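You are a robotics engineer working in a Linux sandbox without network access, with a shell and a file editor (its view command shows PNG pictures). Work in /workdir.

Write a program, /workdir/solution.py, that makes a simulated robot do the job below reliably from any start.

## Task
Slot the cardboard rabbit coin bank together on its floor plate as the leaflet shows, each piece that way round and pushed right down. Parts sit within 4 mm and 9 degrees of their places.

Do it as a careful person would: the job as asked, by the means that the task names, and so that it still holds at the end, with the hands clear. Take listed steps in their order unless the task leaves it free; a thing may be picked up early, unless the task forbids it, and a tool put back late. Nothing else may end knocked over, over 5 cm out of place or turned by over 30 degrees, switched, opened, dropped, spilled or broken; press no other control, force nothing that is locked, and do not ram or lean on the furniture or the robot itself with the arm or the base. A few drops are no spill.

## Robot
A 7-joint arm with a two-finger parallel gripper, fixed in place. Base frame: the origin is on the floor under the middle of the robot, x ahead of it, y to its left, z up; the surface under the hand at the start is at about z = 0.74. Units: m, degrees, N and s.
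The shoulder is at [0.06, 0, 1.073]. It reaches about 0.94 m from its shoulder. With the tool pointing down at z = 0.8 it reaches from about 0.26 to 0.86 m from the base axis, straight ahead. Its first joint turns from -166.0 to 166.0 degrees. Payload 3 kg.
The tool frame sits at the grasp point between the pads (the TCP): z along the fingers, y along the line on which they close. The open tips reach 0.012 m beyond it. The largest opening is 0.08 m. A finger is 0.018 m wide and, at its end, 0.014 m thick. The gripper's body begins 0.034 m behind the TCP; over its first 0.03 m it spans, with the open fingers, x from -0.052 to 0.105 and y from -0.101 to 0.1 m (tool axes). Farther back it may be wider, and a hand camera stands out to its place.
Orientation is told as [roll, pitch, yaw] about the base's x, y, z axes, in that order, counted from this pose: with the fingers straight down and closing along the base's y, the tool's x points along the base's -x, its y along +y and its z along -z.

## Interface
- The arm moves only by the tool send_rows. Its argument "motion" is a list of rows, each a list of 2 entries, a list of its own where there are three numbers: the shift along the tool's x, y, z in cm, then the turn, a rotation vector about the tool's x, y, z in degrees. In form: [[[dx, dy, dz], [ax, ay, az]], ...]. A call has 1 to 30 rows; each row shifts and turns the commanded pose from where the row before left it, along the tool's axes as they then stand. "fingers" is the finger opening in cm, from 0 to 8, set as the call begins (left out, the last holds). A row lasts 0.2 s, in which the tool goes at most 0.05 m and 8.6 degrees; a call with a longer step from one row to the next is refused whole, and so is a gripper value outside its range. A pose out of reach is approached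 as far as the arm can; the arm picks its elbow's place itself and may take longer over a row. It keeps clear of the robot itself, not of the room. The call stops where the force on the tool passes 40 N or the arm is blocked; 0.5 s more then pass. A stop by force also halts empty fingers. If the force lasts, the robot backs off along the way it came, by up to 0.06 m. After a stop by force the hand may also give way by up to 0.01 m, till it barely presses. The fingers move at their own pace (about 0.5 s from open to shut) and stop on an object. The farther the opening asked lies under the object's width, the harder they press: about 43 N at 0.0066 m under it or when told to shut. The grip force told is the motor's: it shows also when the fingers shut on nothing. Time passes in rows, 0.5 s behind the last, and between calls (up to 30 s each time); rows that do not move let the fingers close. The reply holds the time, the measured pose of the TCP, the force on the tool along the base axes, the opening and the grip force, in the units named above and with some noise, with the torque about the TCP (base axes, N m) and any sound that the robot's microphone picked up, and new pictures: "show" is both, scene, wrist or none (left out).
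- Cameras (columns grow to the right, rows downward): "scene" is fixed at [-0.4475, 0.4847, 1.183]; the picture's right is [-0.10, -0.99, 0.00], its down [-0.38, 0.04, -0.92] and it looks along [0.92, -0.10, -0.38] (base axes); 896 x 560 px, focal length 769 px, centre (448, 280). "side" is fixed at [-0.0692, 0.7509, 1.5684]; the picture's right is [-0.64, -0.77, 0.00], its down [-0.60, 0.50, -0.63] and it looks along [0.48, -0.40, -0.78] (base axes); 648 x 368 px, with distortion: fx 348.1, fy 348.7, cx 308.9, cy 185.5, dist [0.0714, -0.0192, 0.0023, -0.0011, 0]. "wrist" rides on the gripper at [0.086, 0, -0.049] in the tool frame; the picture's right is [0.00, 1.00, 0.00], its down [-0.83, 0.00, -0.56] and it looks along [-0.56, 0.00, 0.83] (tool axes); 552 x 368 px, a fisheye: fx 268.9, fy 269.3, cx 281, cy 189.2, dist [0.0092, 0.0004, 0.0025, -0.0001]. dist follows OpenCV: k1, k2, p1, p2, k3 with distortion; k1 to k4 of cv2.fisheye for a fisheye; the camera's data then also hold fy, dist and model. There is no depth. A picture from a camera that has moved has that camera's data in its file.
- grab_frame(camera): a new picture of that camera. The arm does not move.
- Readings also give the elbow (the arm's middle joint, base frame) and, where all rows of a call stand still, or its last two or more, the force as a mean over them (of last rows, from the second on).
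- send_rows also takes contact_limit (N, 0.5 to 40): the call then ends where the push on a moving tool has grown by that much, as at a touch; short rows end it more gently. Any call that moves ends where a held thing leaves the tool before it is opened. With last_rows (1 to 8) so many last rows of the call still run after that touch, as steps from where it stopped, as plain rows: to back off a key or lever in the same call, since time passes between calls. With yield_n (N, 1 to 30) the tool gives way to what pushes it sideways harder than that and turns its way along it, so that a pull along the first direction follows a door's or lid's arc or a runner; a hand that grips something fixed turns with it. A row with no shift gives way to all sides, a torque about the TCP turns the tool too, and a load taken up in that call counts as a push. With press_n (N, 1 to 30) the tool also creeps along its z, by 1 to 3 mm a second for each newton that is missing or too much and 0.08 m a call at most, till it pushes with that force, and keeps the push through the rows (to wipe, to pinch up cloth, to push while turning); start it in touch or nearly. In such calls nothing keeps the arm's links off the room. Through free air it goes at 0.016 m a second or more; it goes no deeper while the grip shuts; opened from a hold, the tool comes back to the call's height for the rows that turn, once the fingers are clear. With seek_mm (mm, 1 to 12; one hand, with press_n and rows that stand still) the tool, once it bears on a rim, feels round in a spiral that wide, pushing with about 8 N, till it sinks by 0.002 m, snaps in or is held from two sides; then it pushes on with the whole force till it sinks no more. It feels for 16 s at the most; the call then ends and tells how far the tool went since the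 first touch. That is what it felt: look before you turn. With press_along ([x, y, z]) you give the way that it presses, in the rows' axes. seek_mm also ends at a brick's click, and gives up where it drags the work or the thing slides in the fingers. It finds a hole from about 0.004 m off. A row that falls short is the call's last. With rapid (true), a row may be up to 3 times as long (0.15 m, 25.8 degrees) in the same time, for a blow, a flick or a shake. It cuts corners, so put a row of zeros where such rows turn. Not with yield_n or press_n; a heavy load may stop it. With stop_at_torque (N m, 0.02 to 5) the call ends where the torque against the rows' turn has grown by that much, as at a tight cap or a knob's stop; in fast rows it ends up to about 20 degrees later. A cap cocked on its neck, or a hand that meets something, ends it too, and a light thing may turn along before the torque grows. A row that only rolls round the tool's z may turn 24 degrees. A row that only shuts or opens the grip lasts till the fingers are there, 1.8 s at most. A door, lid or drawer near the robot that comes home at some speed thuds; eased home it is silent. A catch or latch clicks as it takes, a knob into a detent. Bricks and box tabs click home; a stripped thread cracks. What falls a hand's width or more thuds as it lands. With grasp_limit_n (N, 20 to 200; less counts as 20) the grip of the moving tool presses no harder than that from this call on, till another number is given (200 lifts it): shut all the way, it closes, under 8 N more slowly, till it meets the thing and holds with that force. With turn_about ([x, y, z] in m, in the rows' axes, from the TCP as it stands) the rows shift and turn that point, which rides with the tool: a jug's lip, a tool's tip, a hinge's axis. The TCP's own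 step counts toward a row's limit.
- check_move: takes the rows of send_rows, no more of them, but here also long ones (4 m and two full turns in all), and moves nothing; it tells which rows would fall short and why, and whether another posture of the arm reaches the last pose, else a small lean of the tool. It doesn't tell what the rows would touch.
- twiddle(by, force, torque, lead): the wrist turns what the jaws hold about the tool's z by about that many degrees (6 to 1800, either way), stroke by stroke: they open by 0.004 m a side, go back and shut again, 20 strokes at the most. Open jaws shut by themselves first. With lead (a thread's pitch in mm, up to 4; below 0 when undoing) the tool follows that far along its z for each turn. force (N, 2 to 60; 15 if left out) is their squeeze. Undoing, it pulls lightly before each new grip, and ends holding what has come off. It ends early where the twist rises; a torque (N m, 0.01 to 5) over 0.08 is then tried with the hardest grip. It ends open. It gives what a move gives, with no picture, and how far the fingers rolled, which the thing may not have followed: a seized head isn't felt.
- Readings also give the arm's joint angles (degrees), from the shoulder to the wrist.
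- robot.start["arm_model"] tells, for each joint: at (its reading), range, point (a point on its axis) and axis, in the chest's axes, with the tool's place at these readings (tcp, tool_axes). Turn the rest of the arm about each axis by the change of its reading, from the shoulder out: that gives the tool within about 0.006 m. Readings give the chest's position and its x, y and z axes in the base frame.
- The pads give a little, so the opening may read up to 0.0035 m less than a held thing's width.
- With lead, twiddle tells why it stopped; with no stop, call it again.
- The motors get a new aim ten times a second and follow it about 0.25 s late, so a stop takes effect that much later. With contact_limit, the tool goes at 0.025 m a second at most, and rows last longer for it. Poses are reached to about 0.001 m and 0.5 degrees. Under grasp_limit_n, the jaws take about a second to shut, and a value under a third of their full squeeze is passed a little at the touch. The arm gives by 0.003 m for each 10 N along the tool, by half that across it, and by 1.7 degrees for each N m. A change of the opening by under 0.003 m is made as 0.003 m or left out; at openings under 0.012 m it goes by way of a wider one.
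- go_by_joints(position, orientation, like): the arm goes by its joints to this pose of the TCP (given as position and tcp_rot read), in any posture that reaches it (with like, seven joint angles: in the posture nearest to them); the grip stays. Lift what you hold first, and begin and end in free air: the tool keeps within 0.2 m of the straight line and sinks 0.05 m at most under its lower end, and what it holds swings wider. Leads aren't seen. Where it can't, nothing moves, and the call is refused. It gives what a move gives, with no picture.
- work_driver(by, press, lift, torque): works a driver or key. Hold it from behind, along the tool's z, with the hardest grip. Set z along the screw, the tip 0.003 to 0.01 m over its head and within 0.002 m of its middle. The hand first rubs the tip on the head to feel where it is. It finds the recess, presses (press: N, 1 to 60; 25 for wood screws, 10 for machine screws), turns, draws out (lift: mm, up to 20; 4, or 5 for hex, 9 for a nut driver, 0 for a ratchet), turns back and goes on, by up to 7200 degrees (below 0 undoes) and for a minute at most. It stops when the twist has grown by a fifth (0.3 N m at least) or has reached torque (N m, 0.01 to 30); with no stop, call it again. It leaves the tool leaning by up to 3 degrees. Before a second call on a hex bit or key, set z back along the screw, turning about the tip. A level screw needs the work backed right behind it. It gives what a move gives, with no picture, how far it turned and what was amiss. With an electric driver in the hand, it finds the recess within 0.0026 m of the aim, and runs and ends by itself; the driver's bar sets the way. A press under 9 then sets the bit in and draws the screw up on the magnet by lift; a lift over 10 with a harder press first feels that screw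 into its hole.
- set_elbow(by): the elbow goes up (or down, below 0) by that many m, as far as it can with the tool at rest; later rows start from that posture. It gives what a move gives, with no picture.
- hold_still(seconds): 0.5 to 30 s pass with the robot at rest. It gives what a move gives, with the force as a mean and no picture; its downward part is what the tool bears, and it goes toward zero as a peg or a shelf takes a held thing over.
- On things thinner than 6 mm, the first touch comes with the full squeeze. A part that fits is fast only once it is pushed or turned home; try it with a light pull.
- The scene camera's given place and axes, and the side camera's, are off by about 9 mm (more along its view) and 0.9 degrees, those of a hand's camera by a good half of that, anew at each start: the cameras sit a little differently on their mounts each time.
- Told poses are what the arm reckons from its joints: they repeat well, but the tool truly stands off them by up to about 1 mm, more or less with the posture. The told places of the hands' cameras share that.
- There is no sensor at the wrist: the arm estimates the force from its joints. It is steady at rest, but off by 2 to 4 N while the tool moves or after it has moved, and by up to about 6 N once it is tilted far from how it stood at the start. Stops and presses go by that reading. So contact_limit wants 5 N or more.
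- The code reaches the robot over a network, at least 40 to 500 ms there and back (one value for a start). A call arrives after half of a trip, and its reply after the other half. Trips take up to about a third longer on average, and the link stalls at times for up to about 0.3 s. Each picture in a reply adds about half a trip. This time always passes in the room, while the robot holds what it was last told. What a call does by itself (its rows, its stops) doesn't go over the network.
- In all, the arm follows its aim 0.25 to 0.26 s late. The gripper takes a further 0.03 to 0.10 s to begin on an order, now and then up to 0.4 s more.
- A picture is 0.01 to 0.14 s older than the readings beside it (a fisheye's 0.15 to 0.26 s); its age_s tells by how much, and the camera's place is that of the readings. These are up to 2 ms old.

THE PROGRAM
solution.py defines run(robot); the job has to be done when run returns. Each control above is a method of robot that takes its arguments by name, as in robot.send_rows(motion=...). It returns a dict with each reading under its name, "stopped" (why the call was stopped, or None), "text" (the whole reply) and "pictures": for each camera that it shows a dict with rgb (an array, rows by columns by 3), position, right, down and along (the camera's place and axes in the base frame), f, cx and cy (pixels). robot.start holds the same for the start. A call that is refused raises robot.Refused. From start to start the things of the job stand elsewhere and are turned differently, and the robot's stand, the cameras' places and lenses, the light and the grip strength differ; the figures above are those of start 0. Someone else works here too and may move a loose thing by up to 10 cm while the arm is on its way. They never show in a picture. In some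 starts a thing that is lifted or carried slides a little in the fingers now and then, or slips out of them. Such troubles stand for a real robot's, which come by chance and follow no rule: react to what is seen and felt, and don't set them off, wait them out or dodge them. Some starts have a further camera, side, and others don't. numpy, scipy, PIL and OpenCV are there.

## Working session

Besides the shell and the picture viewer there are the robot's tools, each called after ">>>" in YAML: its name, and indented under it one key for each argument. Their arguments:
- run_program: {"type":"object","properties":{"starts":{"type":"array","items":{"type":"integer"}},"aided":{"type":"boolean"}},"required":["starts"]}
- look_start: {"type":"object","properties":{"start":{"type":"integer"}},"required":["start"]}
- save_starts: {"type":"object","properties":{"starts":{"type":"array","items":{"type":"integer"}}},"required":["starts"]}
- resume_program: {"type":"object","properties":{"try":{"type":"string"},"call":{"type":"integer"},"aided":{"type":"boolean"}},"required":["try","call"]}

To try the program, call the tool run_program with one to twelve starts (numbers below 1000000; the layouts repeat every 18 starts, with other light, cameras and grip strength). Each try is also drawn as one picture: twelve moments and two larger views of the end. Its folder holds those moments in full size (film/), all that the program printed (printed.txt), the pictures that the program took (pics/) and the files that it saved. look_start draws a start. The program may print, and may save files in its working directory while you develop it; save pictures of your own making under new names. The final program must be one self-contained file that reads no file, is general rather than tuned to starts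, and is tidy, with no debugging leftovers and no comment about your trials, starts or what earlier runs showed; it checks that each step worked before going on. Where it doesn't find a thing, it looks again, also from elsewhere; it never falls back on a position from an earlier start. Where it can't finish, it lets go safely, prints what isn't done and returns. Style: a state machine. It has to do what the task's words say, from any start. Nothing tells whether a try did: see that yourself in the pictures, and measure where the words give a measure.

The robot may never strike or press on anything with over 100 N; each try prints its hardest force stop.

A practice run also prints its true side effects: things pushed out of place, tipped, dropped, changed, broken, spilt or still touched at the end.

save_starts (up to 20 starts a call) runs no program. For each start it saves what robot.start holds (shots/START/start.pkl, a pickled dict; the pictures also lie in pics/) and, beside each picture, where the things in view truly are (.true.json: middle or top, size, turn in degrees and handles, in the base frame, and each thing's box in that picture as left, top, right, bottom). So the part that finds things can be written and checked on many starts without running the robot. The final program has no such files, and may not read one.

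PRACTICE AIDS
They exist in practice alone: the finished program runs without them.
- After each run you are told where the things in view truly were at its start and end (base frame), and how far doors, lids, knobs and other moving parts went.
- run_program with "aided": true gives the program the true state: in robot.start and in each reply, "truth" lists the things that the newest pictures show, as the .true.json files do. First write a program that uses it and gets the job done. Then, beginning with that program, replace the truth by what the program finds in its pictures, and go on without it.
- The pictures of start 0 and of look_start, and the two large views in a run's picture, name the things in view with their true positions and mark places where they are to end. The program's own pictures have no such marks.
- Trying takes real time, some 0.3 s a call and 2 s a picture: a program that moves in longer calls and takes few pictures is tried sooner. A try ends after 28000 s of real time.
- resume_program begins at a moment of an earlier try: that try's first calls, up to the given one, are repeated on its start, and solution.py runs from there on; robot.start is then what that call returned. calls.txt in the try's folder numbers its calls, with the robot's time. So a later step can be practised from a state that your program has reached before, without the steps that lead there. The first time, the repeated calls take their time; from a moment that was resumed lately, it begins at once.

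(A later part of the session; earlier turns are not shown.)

View /workdir/v/sheet0.png

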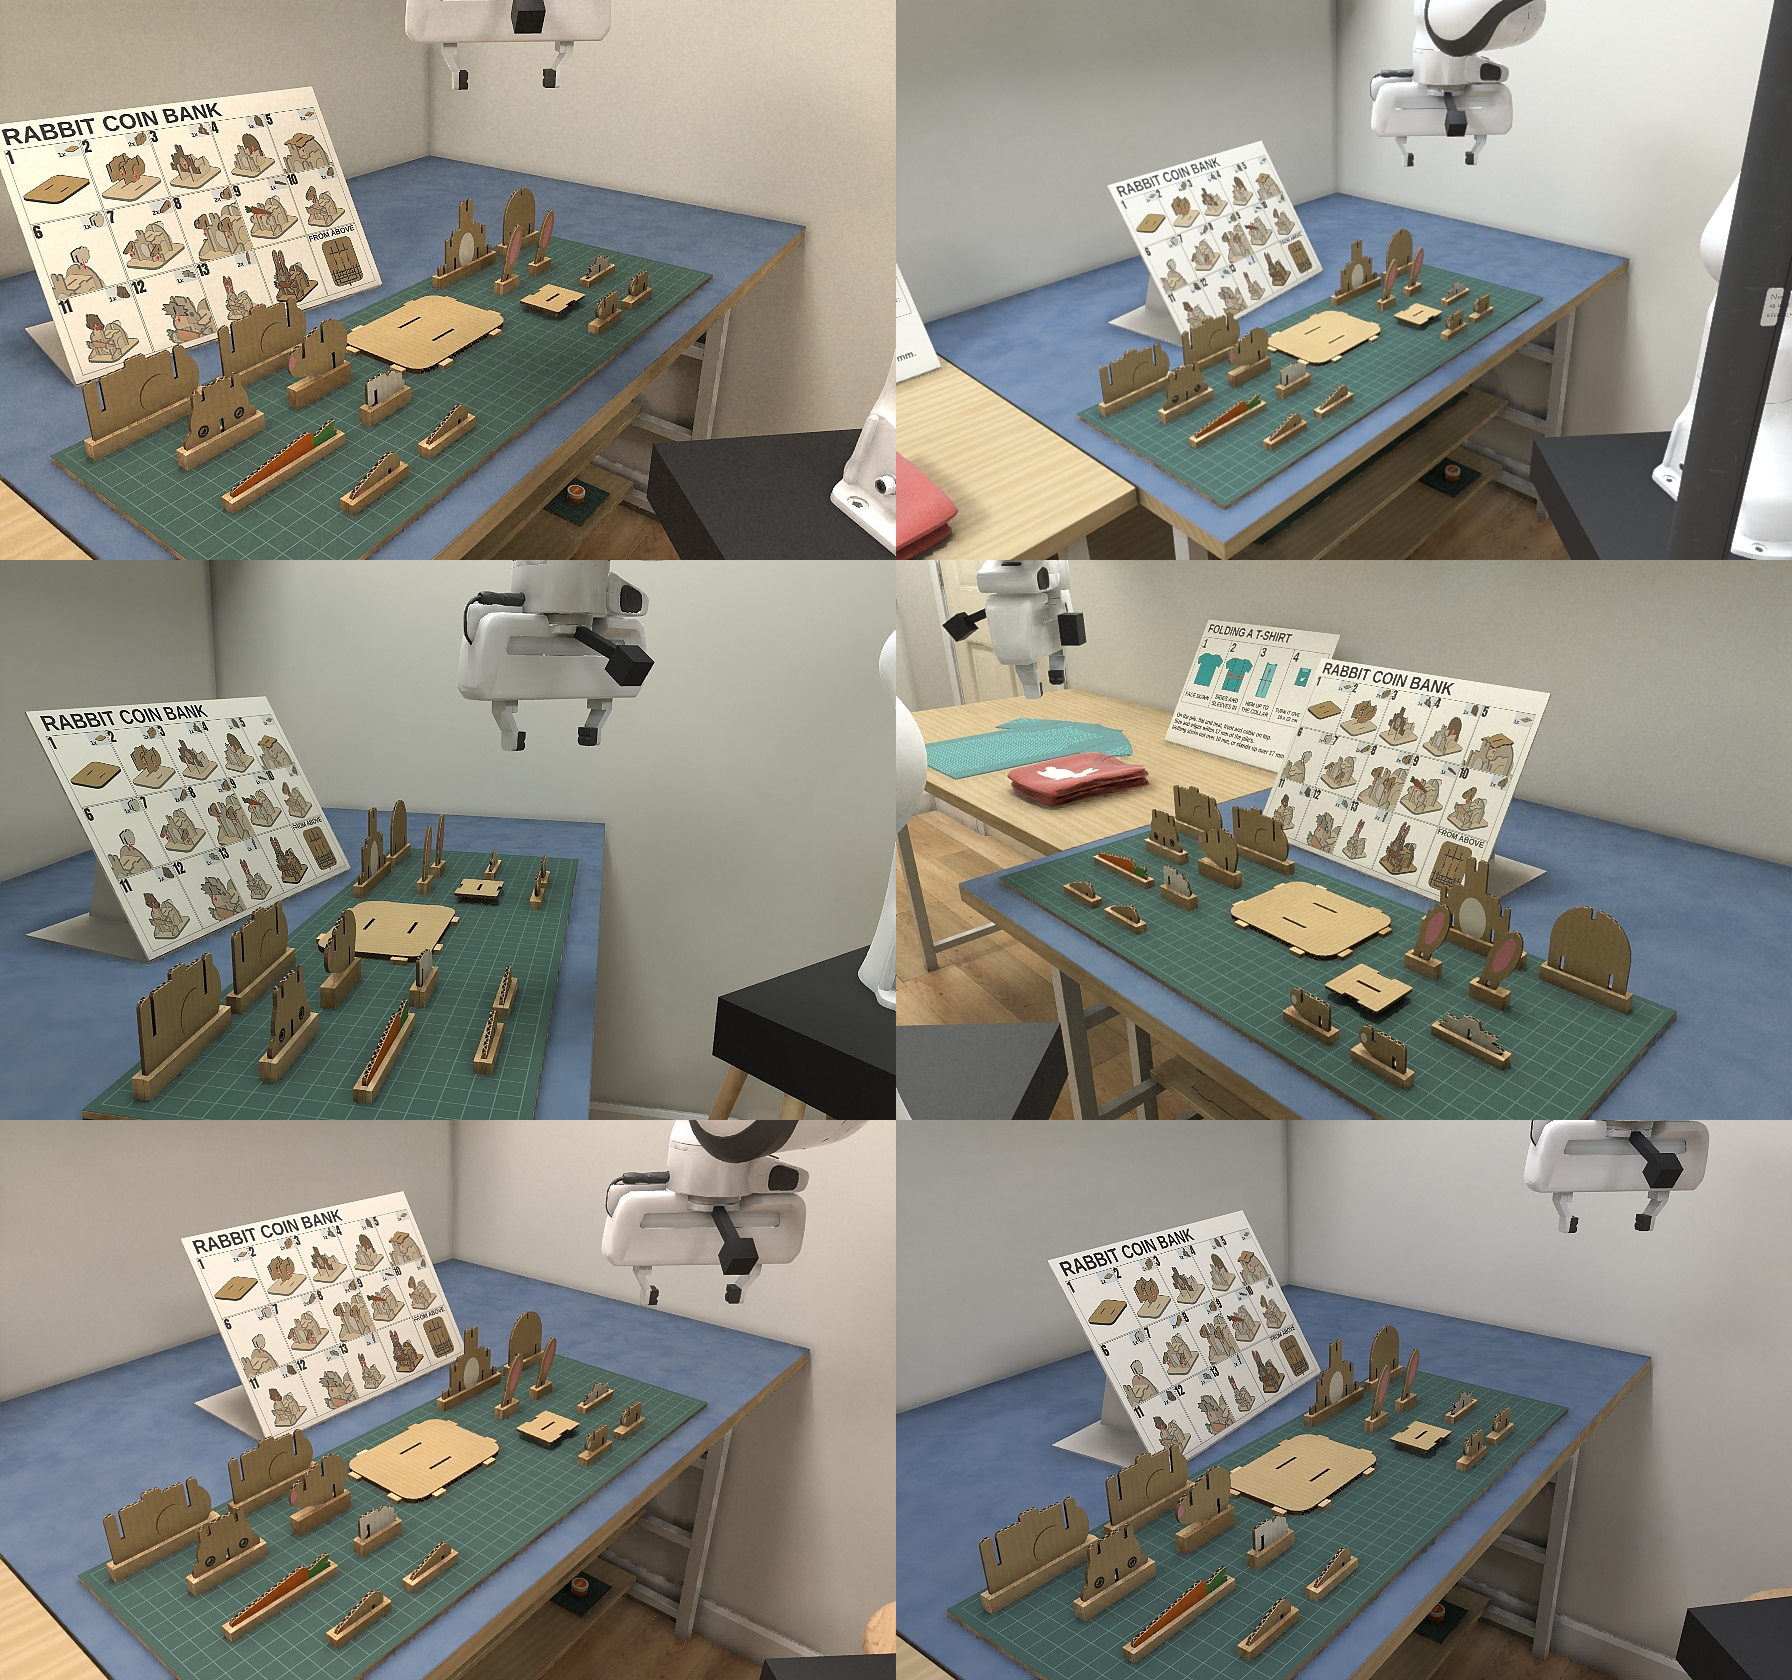

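View /workdir/v/wsheet.png

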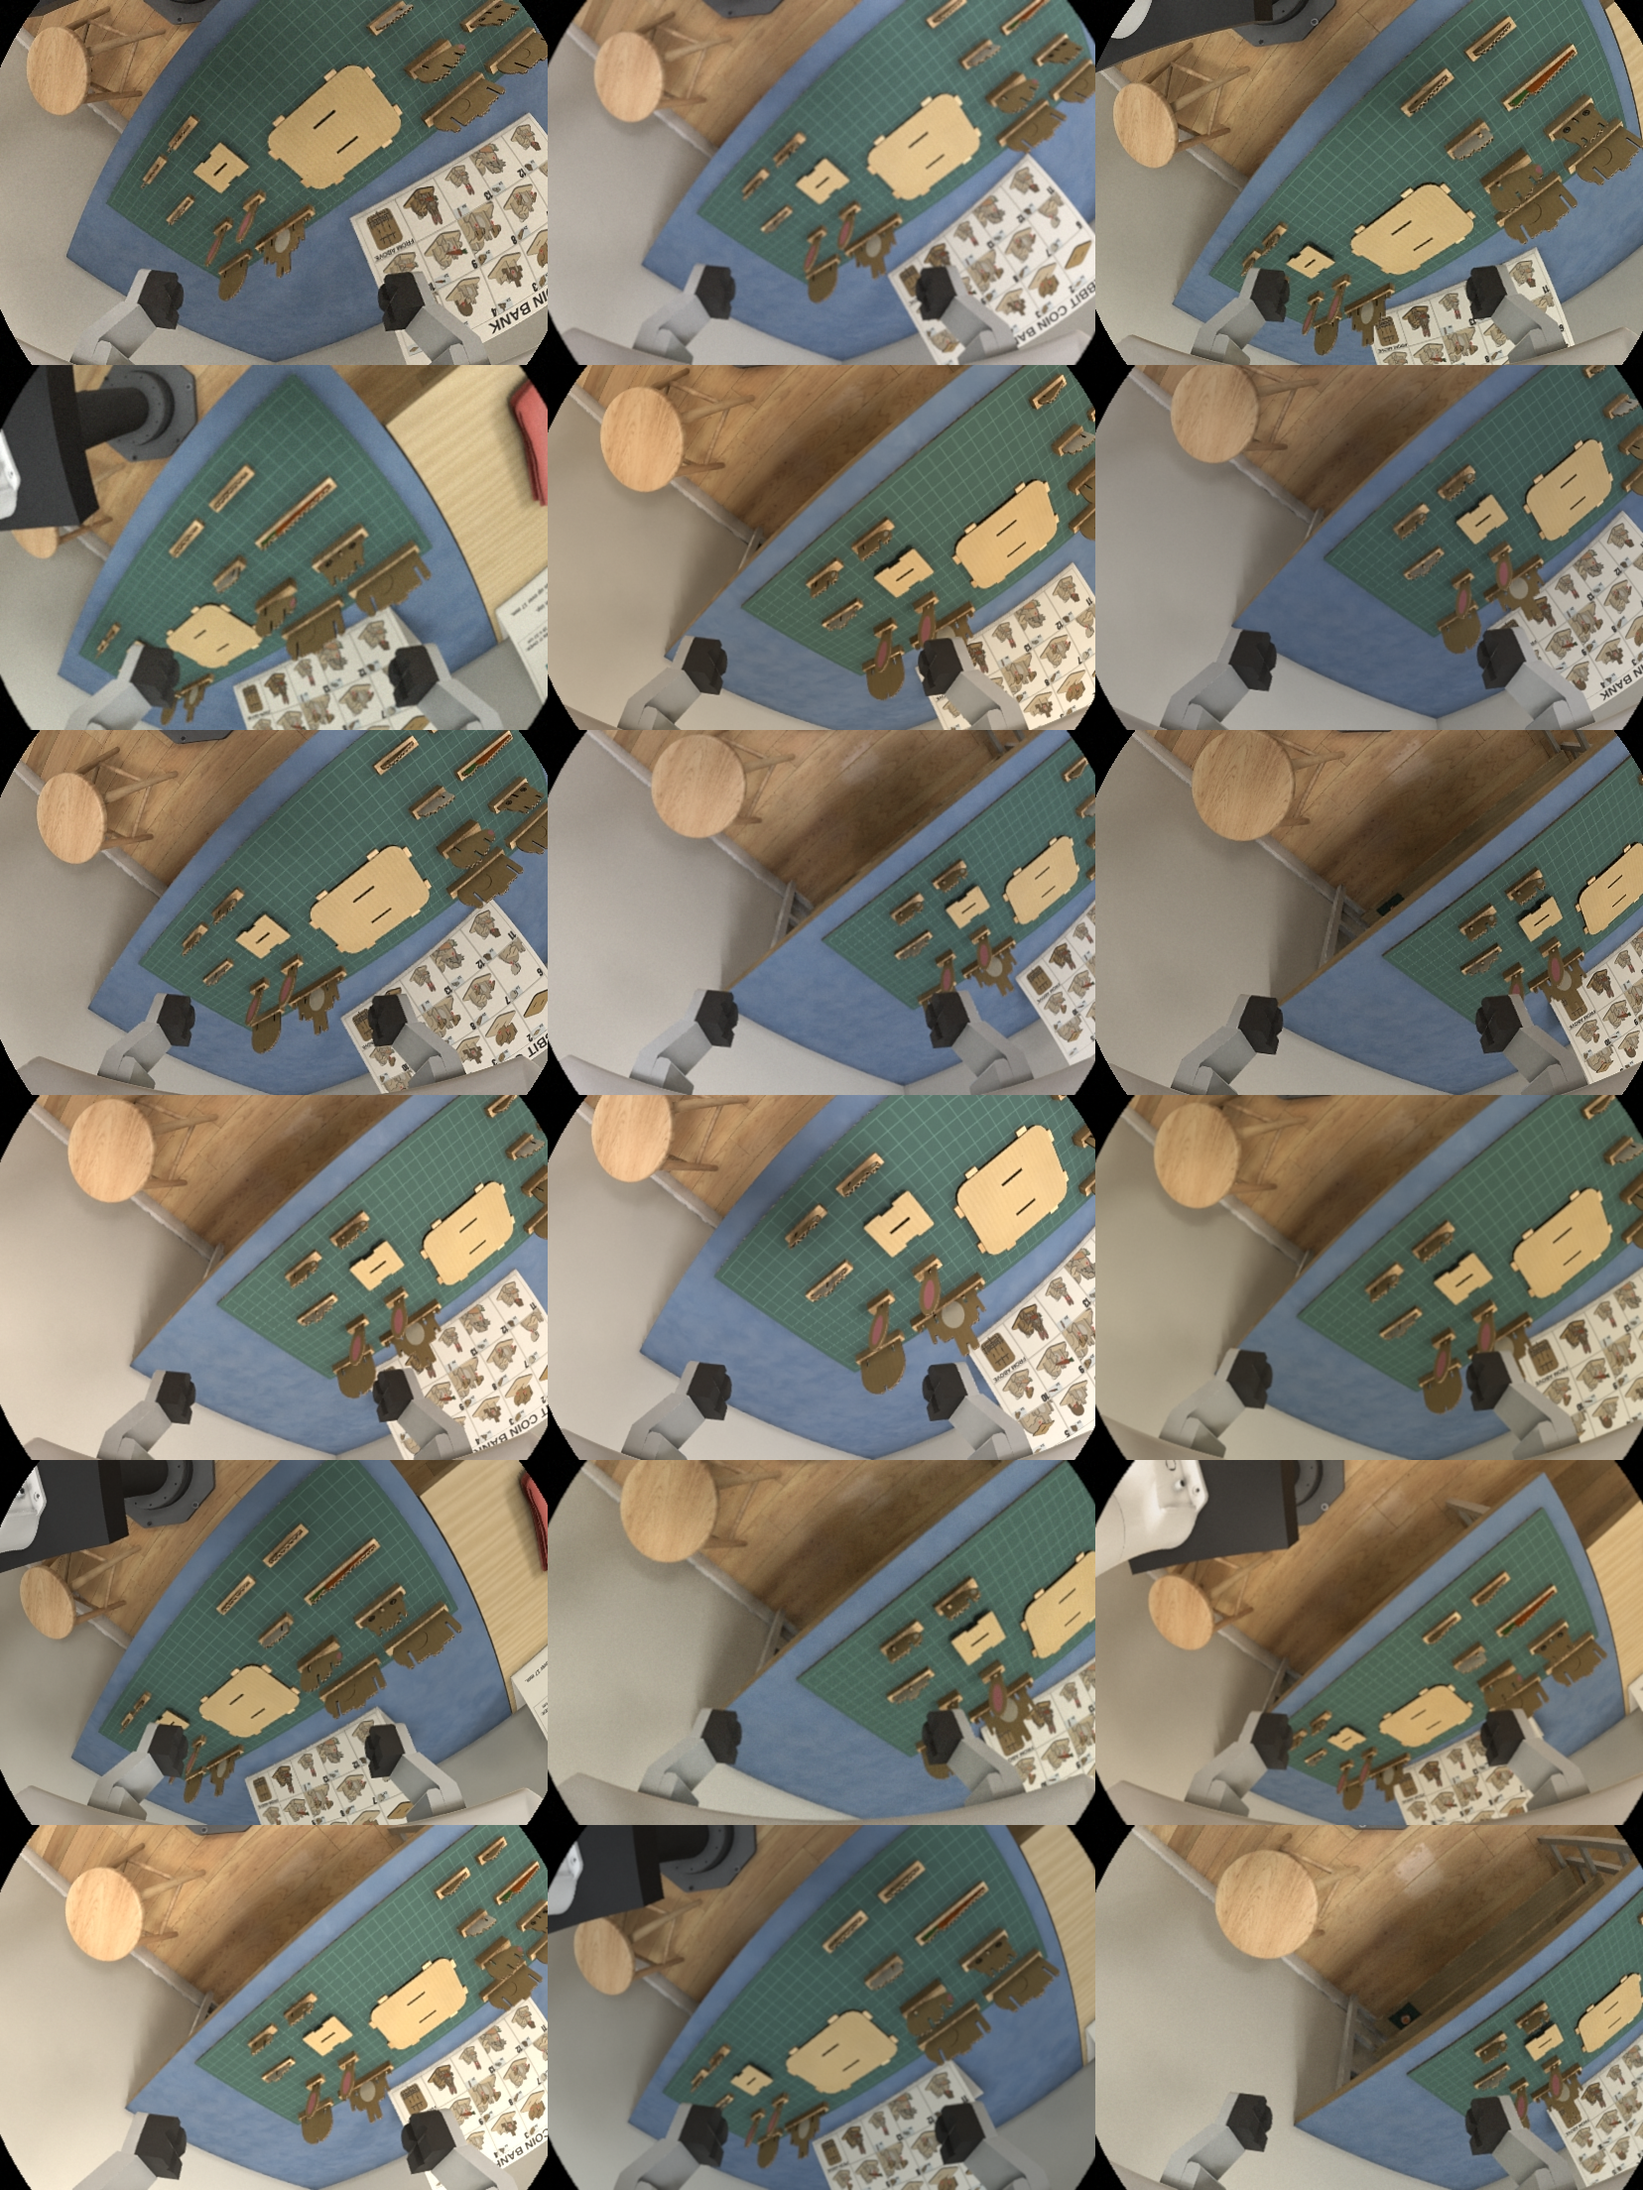

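```bash
cd /workdir; python3 -c "
import json,pickle,numpy as np
np.set_printoptions(precision=4,suppress=True,linewidth=200)
U=np.array([1,-1,0])/2**.5; V=np.array([1,1,0])/2**.5
for i in range(18):
    s=pickle.load(open(f'shots/{i}/start.pkl','rb'))
    T={}
    for c in ['scene','wrist','side']:
        for t in json.load(open(f'shots/{i}/pics/000_{c}.true.json'))['things']:
            T[(t['name'],tuple(t['centre']))]=t
    b=[t for t in T.values() if 'back' in t['name']][0]
    o=np.array(b['centre'])
    print(i,len(T),s['position'],'back uv',round(o@U,4),round(o@V,4),o[2],set(t['yaw'] for t in T.values()), s['joint angles'], s['pictures']['scene']['rgb'].shape,s['pictures']['scene']['position'], s['pictures']['side']['position'])
    if i in(0,9,17):
      for t in T.values():
        c=np.array(t['centre'])-o
        print('    ',t['name'],round(c@U,4),round(c@V,4))
"
```

```text
0 16 [0.3525, 0.3336, 1.0638] back uv 0.164 0.5035 0.759 {-45.0} [48.6, -17.4, 0.1, 138.6, 0.1, 58.8, 48.7] (560, 896, 3) [-0.4475  0.4847  1.183 ] [-0.0692  0.7509  1.5684]
     rabbit flank -0.3451 0.1598
     rabbit flank -0.49 0.1591
     rabbit chest 0.0198 0.1598
     rabbit rump 0.1598 0.1598
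     hind foot -0.3253 -0.0806
     hind foot -0.425 -0.0799
     rabbit tail -0.3246 -0.0007
     front paw -0.0049 -0.0799
     front paw 0.0849 -0.0806
     rabbit carrot -0.4547 -0.0007
     rabbit muzzle -0.3401 0.0799
     rabbit face -0.4653 0.0792
     whisker piece 0.1252 -0.0007
     rabbit ear 0.0198 0.0792
     rabbit ear 0.1047 0.0792
     slotted rabbit back 0.0 0.0
1 16 [0.3919, 0.3151, 1.0819] back uv 0.164 0.6025 0.759 {-45.0} [41.9, -15.9, 1.5, 134.3, 0.4, 61.6, 43.2] (560, 896, 3) [-0.7117  0.5495  1.3352] [-1.357   0.4454  2.064 ]
2 16 [0.276, 0.3513, 0.9987] back uv 0.2135 0.553 0.759 {-45.0} [57.3, -17.7, 1.1, 149.3, 0.5, 48.5, 58.0] (560, 896, 3) [-0.2837  0.8383  1.0683] [ 0.4387 -0.3438  1.4085]
3 16 [0.085, 0.5449, 1.0218] back uv 0.164 0.5035 0.759 {-45.0} [86.6, 2.6, 0.8, 123.0, -0.1, 54.3, 87.4] (560, 896, 3) [ 0.4149 -0.4528  1.2036] [0.7966 0.0278 1.5829]
4 16 [0.4267, 0.2307, 1.0052] back uv 0.164 0.6534 0.759 {-45.0} [31.8, -14.6, 0.4, 145.2, 0.1, 49.4, 32.1] (560, 896, 3) [-0.3209  0.536   1.2666] [-0.7     0.6322  2.025 ]
5 16 [0.4383, 0.2082, 1.0695] back uv 0.1138 0.6527 0.759 {-45.0} [27.5, -19.8, 1.3, 140.0, 0.5, 59.9, 28.4] (560, 896, 3) [-0.3689  0.6595  1.219 ] [-0.8025  0.6263  1.9629]
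6 16 [0.4034, 0.3013, 1.0401] back uv 0.2143 0.6032 0.759 {-45.0} [41.1, -13.4, 0.2, 138.4, 0.0, 55.0, 41.2] (560, 896, 3) [-0.3281  0.7093  1.1029] [ 0.5573 -0.2809  1.4489]
7 16 [0.4365, 0.0286, 1.0745] back uv 0.2143 0.6032 0.759 {-45.0} [4.2, -30.4, 0.1, 148.2, 0.0, 62.1, 4.3] (560, 896, 3) [-0.3644  0.3846  1.1907] [-0.2475  0.3717  1.9206]
8 16 [0.41, 0.0377, 1.0238] back uv 0.164 0.6025 0.759 {-45.0} [5.8, -31.9, 0.4, 157.1, 0.2, 54.9, 6.0] (560, 896, 3) [-0.3524  0.6931  1.2113] [ 0.6247 -0.0229  1.6323]
9 16 [0.4694, 0.1231, 1.0445] back uv 0.2143 0.6032 0.759 {-45.0} [16.3, -18.9, 0.4, 143.1, 0.2, 55.9, 16.7] (560, 896, 3) [-0.3339  0.6497  1.1599] [-0.8664  0.9044  1.6961]
     rabbit flank -0.3451 0.1598
     rabbit flank -0.4907 0.1598
     rabbit chest 0.0198 0.1598
     rabbit rump 0.1598 0.1598
     hind foot -0.3253 -0.0806
     hind foot -0.425 -0.0799
     rabbit tail -0.3253 -0.0
     front paw -0.0049 -0.0799
     front paw 0.0849 -0.0806
     rabbit carrot -0.4554 0.0
     rabbit muzzle -0.3401 0.0799
     rabbit face -0.4653 0.0792
     whisker piece 0.1245 0.0
     rabbit ear 0.0191 0.0799
     rabbit ear 0.1039 0.0799
     slotted rabbit back 0.0 0.0
10 16 [0.4723, 0.1851, 1.014] back uv 0.164 0.553 0.759 {-45.0} [24.1, -12.2, 0.1, 141.3, 0.0, 50.9, 24.2] (560, 896, 3) [-0.453   0.4822  1.0691] [-0.5638  0.5141  1.6672]
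11 16 [0.4166, 0.2485, 1.0189] back uv 0.1138 0.6527 0.759 {-45.0} [34.6, -15.6, 0.2, 144.0, 0.1, 51.6, 34.8] (560, 896, 3) [-0.456   1.2936  1.1865] [-0.4014  0.901   1.7144]
12 16 [0.2012, 0.4755, 1.0488] back uv 0.2135 0.553 0.759 {-45.0} [72.2, -7.4, 1.2, 130.6, 0.2, 56.8, 73.3] (560, 896, 3) [-0.2627  0.7977  1.1876] [ 0.4712 -0.2474  1.517 ]
13 16 [0.4123, 0.0651, 0.9839] back uv 0.164 0.553 0.759 {-45.0} [9.4, -26.4, 1.1, 159.4, 0.6, 47.0, 10.0] (560, 896, 3) [-0.6822  0.7742  1.3203] [-0.6592  1.0069  1.9806]
14 16 [0.162, 0.3473, 1.0629] back uv 0.2143 0.6032 0.759 {-45.0} [72.5, -32.8, 1.0, 151.7, 0.6, 61.1, 73.1] (560, 896, 3) [-0.3734  0.5089  1.164 ] [ 0.5222 -0.2253  1.5306]
15 16 [0.3948, 0.2264, 1.0884] back uv 0.2143 0.6527 0.759 {-45.0} [33.8, -25.9, 0.3, 142.5, 0.1, 63.4, 34.0] (560, 896, 3) [ 0.4391 -0.3872  1.1386] [-0.4007  0.4835  1.7305]
16 16 [0.199, 0.4967, 1.0576] back uv 0.1138 0.6032 0.759 {-45.0} [73.3, -4.6, 1.0, 126.0, 0.1, 58.7, 74.3] (560, 896, 3) [ 0.4868 -0.3086  1.2682] [0.3598 1.2715 1.8311]
17 16 [0.4096, -0.0139, 1.0432] back uv 0.2143 0.6527 0.759 {-45.0} [-1.5, -34.0, -0.9, 155.6, -0.4, 58.5, -2.0] (560, 896, 3) [-0.3249  0.6223  1.2595] [-0.9113  0.4125  1.8115]
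     rabbit flank -0.3451 0.1598
     rabbit flank -0.49 0.1605
     rabbit chest 0.0198 0.1598
     rabbit rump 0.1598 0.1598
     hind foot -0.3253 -0.0792
     hind foot -0.425 -0.0799
     rabbit tail -0.3253 0.0
     front paw -0.0049 -0.0799
     front paw 0.0849 -0.0792
     rabbit carrot -0.4554 -0.0
     rabbit muzzle -0.3408 0.0806
     rabbit face -0.4653 0.0806
     whisker piece 0.1245 -0.0
     rabbit ear 0.0198 0.0806
     rabbit ear 0.1047 0.0806
     slotted rabbit back 0.0 0.0
```

```bash
cd /workdir; cat > lib.py <<'EOF'
import numpy as np, cv2, json, pickle
from scipy.spatial.transform import Rotation as Rot
np.set_printoptions(precision=4,suppress=True,linewidth=200)
U=np.array([1,-1,0])/2**.5; V=np.array([1,1,0])/2**.5; Z=np.array([0,0,1.])
def ray(p,px):
    px=np.atleast_2d(np.array(px,float))
    x=(px[:,0]-p['cx'])/p['f']; y=(px[:,1]-p['cy'])/p.get('fy',p['f'])
    if p.get('model')=='fisheye':
        td=np.hypot(x,y); t=td.copy(); k=p['dist']
        for _ in range(6): t=td/(1+k[0]*t**2+k[1]*t**4+k[2]*t**6+k[3]*t**8)
        s=np.sin(t)/np.maximum(td,1e-9); d=np.c_[x*s,y*s,np.cos(t)]
    else:
        d=np.c_[x,y,np.ones(len(x))]; d/=np.linalg.norm(d,axis=1)[:,None]
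    return d@np.array([p['right'],p['down'],p['along']])
def tri(obs):
    A=np.zeros((3,3));b=np.zeros(3)
    for p,px in obs:
        d=ray(p,px)[0]; M=np.eye(3)-np.outer(d,d); A+=M; b+=M@np.array(p['position'])
    return np.linalg.solve(A,b)
EOF
python3 -c "
from lib import *
a=json.load(open('shots/0/pics/000_scene.json')); b=json.load(open('shots/3/pics/000_scene.json'))
for pa,pb in [((313,87),(655,133)),((382,285),(580,343)),((2,135),(422,107)),((76,383),(365,268))]:
    P=tri([(a,pa),(b,pb)]); print(P,P@U,P@V)
for pa,pb in [((411,322),(429,345)),((444,333),(400,361))]:
    P=tri([(a,pa),(b,pb)]); print(P,P@U,P@V)
"

```

```text
[0.733 0.561 1.006] 0.12160806102791993 0.9149978507651593
[0.6304 0.4721 0.7329] 0.1119631106634955 0.779619177812728
[0.4258 0.8755 0.998 ] -0.3179233224057436 0.9201630377481644
[0.3271 0.8089 0.7372] -0.3406596394249392 0.8032529275818815
[0.4283 0.4371 0.7587] -0.006247005974311797 0.6119595473556246
[0.3922 0.3982 0.758 ] -0.004235905201543204 0.5589453485092689
```

```bash
cd /workdir; cat > base_explore.py <<'EOF'
import numpy as np, pickle, time
from scipy.spatial.transform import Rotation as Rot
np.set_printoptions(precision=4,suppress=True,linewidth=200)
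U=np.array([1,-1,0])/2**.5; V=np.array([1,1,0])/2**.5; Z=np.array([0,0,1.])
R0=np.diag([-1.,1,-1])
CAM=np.array([0.086,0,-0.049]); ALONG=np.array([-0.5619,0,0.8272])
def ori(yaw,lean=0,side=0):
    return Rot.from_euler('z',yaw,degrees=True).as_matrix()@Rot.from_euler('y',-lean,degrees=True).as_matrix()@Rot.from_euler('x',side,degrees=True).as_matrix()@R0
class Arm:
    def __init__(s,robot):
        s.r=robot; s.last=robot.start; s.log=[]
    def pose(s):
        return np.array(s.last['position']),Rot.from_euler('xyz',s.last['tcp_rot'],degrees=True).as_matrix()@R0
    def go(s,p,R,step=0.04,**kw):
        p0,Ra=s.pose()
        rv=Rot.from_matrix(Ra.T@R).as_rotvec()
        n=int(max(1,np.ceil(np.linalg.norm(p-p0)/step),np.ceil(np.degrees(np.linalg.norm(rv))/8)))
        rows=[];Rc=Ra
        for i in range(n):
            rows.append([(Rc.T@(p-p0)/n*100).tolist(),np.degrees(rv/n).tolist()])
            Rc=Rc@Rot.from_rotvec(rv/n).as_matrix()
        while rows:
            s.last=s.r.send_rows(motion=rows[:30],**kw); rows=rows[30:]
        p1,R1=s.pose()
        print('go',p,'err',(p1-p)*1000,np.degrees(Rot.from_matrix(R1@R.T).as_rotvec()),s.last['stopped'],s.last['wrist_force'],s.last['joint angles'],s.last['time_s'])
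        return s.last
    def snap(s,tag,cam='wrist'):
        r=s.r.grab_frame(camera=cam)
        d=dict(r['pictures'][cam]); d['tag']=tag; d['tcp']=s.pose(); d['reply']={k:v for k,v in r.items() if k!='pictures'}
        s.log.append(d); return d
    def look(s,target,dist,R,tag):
        c=target-R@ALONG*dist
        s.go(c-R@CAM,R); return s.snap(tag)
    def save(s):
        pickle.dump(s.log,open('log.pkl','wb'))
EOF
cat base_explore.py > solution.py; cat >> solution.py <<'EOF'
def run(robot):
    a=Arm(robot)
    print({k:v for k,v in robot.start.items() if k not in('pictures','arm_model','truth')})
    a.go(np.array([0.45,0.45,1.05]),ori(45,30))
    for z,lean,d in [(0.935,30,0.125),(0.86,22,0.13),(0.785,10,0.14)]:
        v=0.79+(z-0.74)*0.49
        for u in (np.linspace(-0.27,0.07,5) if z!=0.86 else np.linspace(0.07,-0.27,5)):
            a.look(u*U+v*V+z*Z,d,ori(45,lean),f'leaf {z} {u:.2f}')
    print(a.last['text'])
    print(a.log[-1]['reply'].keys())
    p,R=a.pose()
    a.go(p-0.1*V+0.15*Z,R)
    a.snap('all')
    a.save()
EOF
```

```text
(no output)
```

>>> run_program:
  starts: [0]
  aided: true

```text
start 0: the program ran to its end; ended at 33 s after 33 calls; force stops 0; side effects: none; picture: runs/002_start0/film.png
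truly, at the start (base frame, m): rabbit flank middle [0.341, 0.597, 0.789], turned -45.0 degrees; rabbit flank middle [0.238, 0.699, 0.789], turned -45.0 degrees; rabbit chest middle [0.599, 0.339, 0.804], turned -45.0 degrees; rabbit rump middle [0.698, 0.24, 0.797], turned -45.0 degrees; hind foot middle [0.185, 0.413, 0.763], turned -45.0 degrees; hind foot middle [0.115, 0.484, 0.763], turned -45.0 degrees; rabbit tail middle [0.242, 0.469, 0.771], turned -45.0 degrees; front paw middle [0.412, 0.187, 0.768], turned -45.0 degrees; front paw middle [0.475, 0.123, 0.768], turned -45.0 degrees; rabbit carrot middle [0.15, 0.561, 0.763], turned -45.0 degrees; rabbit muzzle middle [0.288, 0.537, 0.788], turned -45.0 degrees; rabbit face middle [0.199, 0.625, 0.783], turned -45.0 degrees; whisker piece middle [0.56, 0.151, 0.765], turned -45.0 degrees; rabbit ear middle [0.542, 0.282, 0.793], turned -45.0 degrees; rabbit ear middle [0.602, 0.222, 0.793], turned -45.0 degrees; slotted rabbit back middle [0.472, 0.24, 0.759], turned -45.0 degrees
truly, at the end (base frame, m): rabbit flank middle [0.341, 0.597, 0.789], turned -45.0 degrees; rabbit flank middle [0.238, 0.699, 0.789], turned -45.0 degrees; rabbit chest middle [0.599, 0.339, 0.804], turned -45.0 degrees; rabbit rump middle [0.698, 0.24, 0.797], turned -45.0 degrees; hind foot middle [0.185, 0.413, 0.763], turned -45.0 degrees; hind foot middle [0.115, 0.484, 0.763], turned -45.0 degrees; rabbit tail middle [0.242, 0.469, 0.771], turned -45.0 degrees; front paw middle [0.412, 0.187, 0.768], turned -45.0 degrees; front paw middle [0.475, 0.123, 0.768], turned -45.0 degrees; rabbit carrot middle [0.15, 0.561, 0.763], turned -45.0 degrees; rabbit muzzle middle [0.288, 0.537, 0.788], turned -45.0 degrees; rabbit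 face middle [0.199, 0.625, 0.783], turned -45.0 degrees; whisker piece middle [0.56, 0.151, 0.765], turned -45.0 degrees; rabbit ear middle [0.542, 0.282, 0.793], turned -45.0 degrees; rabbit ear middle [0.602, 0.222, 0.793], turned -45.0 degrees; slotted rabbit back middle [0.472, 0.24, 0.759], turned -45.0 degrees
 None [-1.0, 0.8, 1.2] [53.6, 46.3, 2.3, 71.2, -11.9, 33.6, 17.7] 8.2
go [0.606  0.6272 0.99  ] err [-0.091   0.3958  0.307 ] [ 0.0804 -0.2025  0.0498] None [0.4, -0.2, -0.9] [45.7, 43.7, 4.6, 76.2, -9.5, 30.3, 9.9] 10.6
go [0.6661 0.5671 0.99  ] err [-0.2951 -1.0002 -0.493 ] [ 0.123   0.1219 -0.4   ] None [-1.0, 1.4, 2.1] [37.4, 43.4, 7.3, 77.0, -6.5, 30.0, 1.6] 12.2
go [0.6427 0.5437 0.9191] err [ 0.2235 -0.7816  7.2741] [-0.4278 -1.1404 -0.0544] None [-2.3, -0.3, 9.4] [38.0, 43.9, 6.2, 82.5, -7.8, 31.4, 2.3] 13.6
go [0.5826 0.6038 0.9191] err [ 0.8276 -0.6856 -4.2259] [0.1062 0.8133 0.2594] None [1.1, -0.5, 0.5] [44.5, 45.5, 5.9, 81.0, -8.6, 32.3, 9.1] 16.0
go [0.5225 0.6639 0.9191] err [ 0.1316  0.8103 -0.1259] [-0.0095  0.2727 -0.2254] None [-0.4, -0.3, 2.0] [52.7, 47.4, 3.7, 76.7, -10.9, 34.9, 17.8] 17.7
go [0.4624 0.724  0.9191] err [-0.7643 -0.7938 -0.0259] [ 0.1418 -0.1411  0.3   ] None [0.9, 0.0, 1.0] [59.9, 51.4, 2.5, 69.3, -12.7, 38.6, 24.4] 19.5
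go [0.4023 0.7841 0.9191] err [ 0.1398 -0.4979  0.4741] [ 0.0657  0.0654 -0.2625] None [0.7, 0.3, 0.5] [66.7, 60.4, 1.7, 52.7, -13.3, 47.2, 29.9] 21.2
go [0.3802 0.762  0.8521] err [ 0.9088  1.5712 -0.6666] [ 0.2821 -0.1418  0.3176] None [0.5, 1.2, 2.3] [65.5, 66.9, 4.9, 47.2, -9.9, 56.7, 26.6] 23.4
go [0.4403 0.7019 0.8521] err [-0.6952 -0.4247  1.0334] [-0.2828  0.2828  0.    ] None [0.4, 1.4, 2.8] [58.6, 56.7, 5.3, 65.6, -9.4, 49.0, 21.8] 24.9
go [0.5004 0.6418 0.8521] err [-0.5993  0.0793 -0.8666] [0.0684 0.2101 0.1346] None [0.7, 2.4, 3.2] [51.7, 51.9, 5.7, 74.9, -8.6, 43.8, 15.5] 26.5
go [0.5605 0.5817 0.8521] err [-0.7034 -0.2166 -0.2666] [-0.0683 -0.3501 -0.3526] None [0.4, 0.4, 3.1] [45.1, 49.3, 5.6, 79.7, -8.0, 41.2, 9.4] 28.9
go [0.6206 0.5216 0.8521] err [-0.7075  0.0875  0.2334] [-0.0708  0.0706  0.1   ] None [1.0, 2.2, 2.1] [37.9, 49.2, 6.6, 79.8, -6.6, 41.4, 1.2] 30.4
time_s: 30.4
position: [0.6199, 0.5217, 0.8523]
tcp_rot: [0.0, -9.9, 45.1]
wrist_force: [1.0, 2.2, 2.1]
wrist_torque: [-0.1, 0.24, -0.12]
gripper_width: 0.08
grasp_force: 0.0
joint angles: [37.9, 49.2, 6.6, 79.8, -6.6, 41.4, 1.2]
elbow: [0.285, 0.1869, 1.217]
joints allow a turn about the tool's z of: [140.0, -230.0]
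chest position: [-0.0001, 0.0001, 1.073]
chest axes: [[1.0, -0.0001, 0.0], [0.0001, 1.0, 0.0], [0.0, 0.0, 1.0]]
dict_keys(['stopped', 'text', 'taken', 'truth'])
go [0.5492 0.451  1.0023] err [ 0.4107 -0.2893 -0.1   ] [ 0.0013 -0.1404 -0.0173] None [0.6, 1.2, 1.9] [34.2, 19.4, 9.1, 106.0, -3.8, 44.9, -0.1] 32.6
```

```bash
cd /workdir; ls runs/002_start0 runs/002_start0/pics | head -40; head -c 2500 runs/002_start0/printed.txt; head -8 runs/002_start0/calls.txt | cut -c1-300; python3 -c "
from lib import *
L=pickle.load(open('runs/002_start0/log.pkl','rb'))
print(L[0]['reply']['text'],L[0]['reply']['taken'])
ims=[l['rgb'][::-1,::-1] for l in L[:15]]
cv2.imwrite('v/a.png',np.vstack([np.hstack(ims[i*3:i*3+3]) for i in range(5)])[:,:,::-1])
"
```

```text
runs/002_start0:
calls.txt
film
film.png
log.pkl
pics
printed.txt
solution.py

runs/002_start0/pics:
000_scene.json
000_scene.png
000_side.json
000_side.png
000_wrist.json
000_wrist.png
004_wrist.json
004_wrist.png
006_wrist.json
006_wrist.png
008_wrist.json
008_wrist.png
011_wrist.json
011_wrist.png
013_wrist.json
013_wrist.png
015_wrist.json
015_wrist.png
018_wrist.json
018_wrist.png
020_wrist.json
020_wrist.png
022_wrist.json
022_wrist.png
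025_wrist.json
025_wrist.png
027_wrist.json
027_wrist.png
029_wrist.json
029_wrist.png
{'stopped': None, 'text': 'time_s: 0.0\nposition: [0.3525, 0.3336, 1.0638]\ntcp_rot: [0.0, 0.0, 0.0]\nwrist_force: [0.0, 0.0, 0.0]\nwrist_torque: [0.0, 0.0, 0.0]\ngripper_width: 0.08\ngrasp_force: 0.1\njoint angles: [48.6, -17.4, 0.1, 138.6, 0.1, 58.8, 48.7]\nelbow: [0.0498, -0.012, 1.3991]\nchest position: [-0.0001, 0.0001, 1.073]\nchest axes: [[1.0, 0.0, 0.0], [0.0, 1.0, 0.0], [0.0, 0.0, 1.0]]', 'time_s': 0.0, 'position': [0.3525, 0.3336, 1.0638], 'tcp_rot': [0.0, 0.0, 0.0], 'wrist_force': [0.0, 0.0, 0.0], 'wrist_torque': [0.0, 0.0, 0.0], 'gripper_width': 0.08, 'grasp_force': 0.1, 'joint angles': [48.6, -17.4, 0.1, 138.6, 0.1, 58.8, 48.7], 'elbow': [0.0498, -0.012, 1.3991], 'chest position': [-0.0001, 0.0001, 1.073], 'chest axes': [[1.0, 0.0, 0.0], [0.0, 1.0, 0.0], [0.0, 0.0, 1.0]]}
go [0.45 0.45 1.05] err [-0.1 -0.1  0.7] [-0.0611 -0.0614  0.25  ] None [-0.8, -0.5, 2.0] [50.1, -0.5, -1.3, 133.7, -6.4, 16.9, 9.2] 2.0
go [0.4257 0.8075 0.99  ] err [ 1.0212 -0.2165 -1.093 ] [ 0.0527  0.193  -0.4002] None [0.3, 0.9, -0.1] [67.4, 64.0, -0.5, 39.2, -13.7, 49.7, 29.1] 5.0
go [0.4858 0.7474 0.99  ] err [0.6171 0.5876 0.707 ] [0.1931 0.0517 0.1002] None [0.7, 2.3, 0.5] [60.8, 51.6, 0.7, 61.6, -13.4, 38.4, 24.4] 6.6
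go [0.5459 0.6873 0.99  ] err [-0.8869  0.5917  0.307 ] [-0.2641  0.0181  0.2003] None [-1.0, 0.8, 1.2] [53.6, 46.3, 2.3, 71.2, -11.9, 33.6, 17.7] 8.2
go [0.606  0.6272 0.99  ] err [-0.091   0.3958  0.307 ] [ 0.0804 -0.2025  0.0498] None [0.4, -0.2, -0.9] [45.7, 43.7, 4.6, 76.2, -9.5, 30.3, 9.9] 10.6
go [0.6661 0.5671 0.99  ] err [-0.2951 -1.0002 -0.493 ] [ 0.123   0.1219 -0.4   ] None [-1.0, 1.4, 2.1] [37.4, 43.4, 7.3, 77.0, -6.5, 30.0, 1.6] 12.2
go [0.6427 0.5437 0.9191] err [ 0.2235 -0.7816  7.2741] [-0.4278 -1.1404 -0.0544] None [-2.3, -0.3, 9.4] [38.0, 43.9, 6.2, 82.5, -7.8, 31.4, 2.3] 13.6
go [0.5826 0.6038 0.9191] err [ 0.8276 -0.6856 -4.2259] [0.1062 0.8133 0.2594] None [1.1, -0.5, 0.5] [44.5, 45.5, 5.9, 81.0, -8.6, 32.3, 9.1] 16.0
go [0.5225 0.6639 0.9191] err [ 0.1316  0.8103 -0.1259] [-0.0095  0.2727 -0.2254] None [-0.4, -0.3, 2.0] [52.7, 47.4, 3.7, 76.7, -10.9, 34.9, 17.8] 17.7
go [0.4624 0.724  0.9191] err [-0.7643 -0.7938 -0.0259] [ 0.1418 -0.1411  0.3   ] None [0.9, 0.0, 1.0] [59.9, 51.4, 2.5, 69.3, -12.7, 38.6, 24.4] 19.5
go [0.4023 0.7841 0.9191] err [ 0.1398 -0.4979  0.4741] [ 0.0657  0.0654 -0.2625] None [0.7, 0.3, 0.5] [66.7, 60.4, 1.7, 52.7, -13.3, 47.2, 29.9] 21.2
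go [0.3802 0.762  0.8521] err [ 0.9088  1.5712 -0.6666] [ 0.2821 -1 2.0 s send_rows
2 5.0 s send_rows
3 5.2 s grab_frame
4 6.6 s send_rows
5 6.8 s grab_frame
6 8.2 s send_rows
7 8.4 s grab_frame
8 10.6 s send_rows
taken 
```

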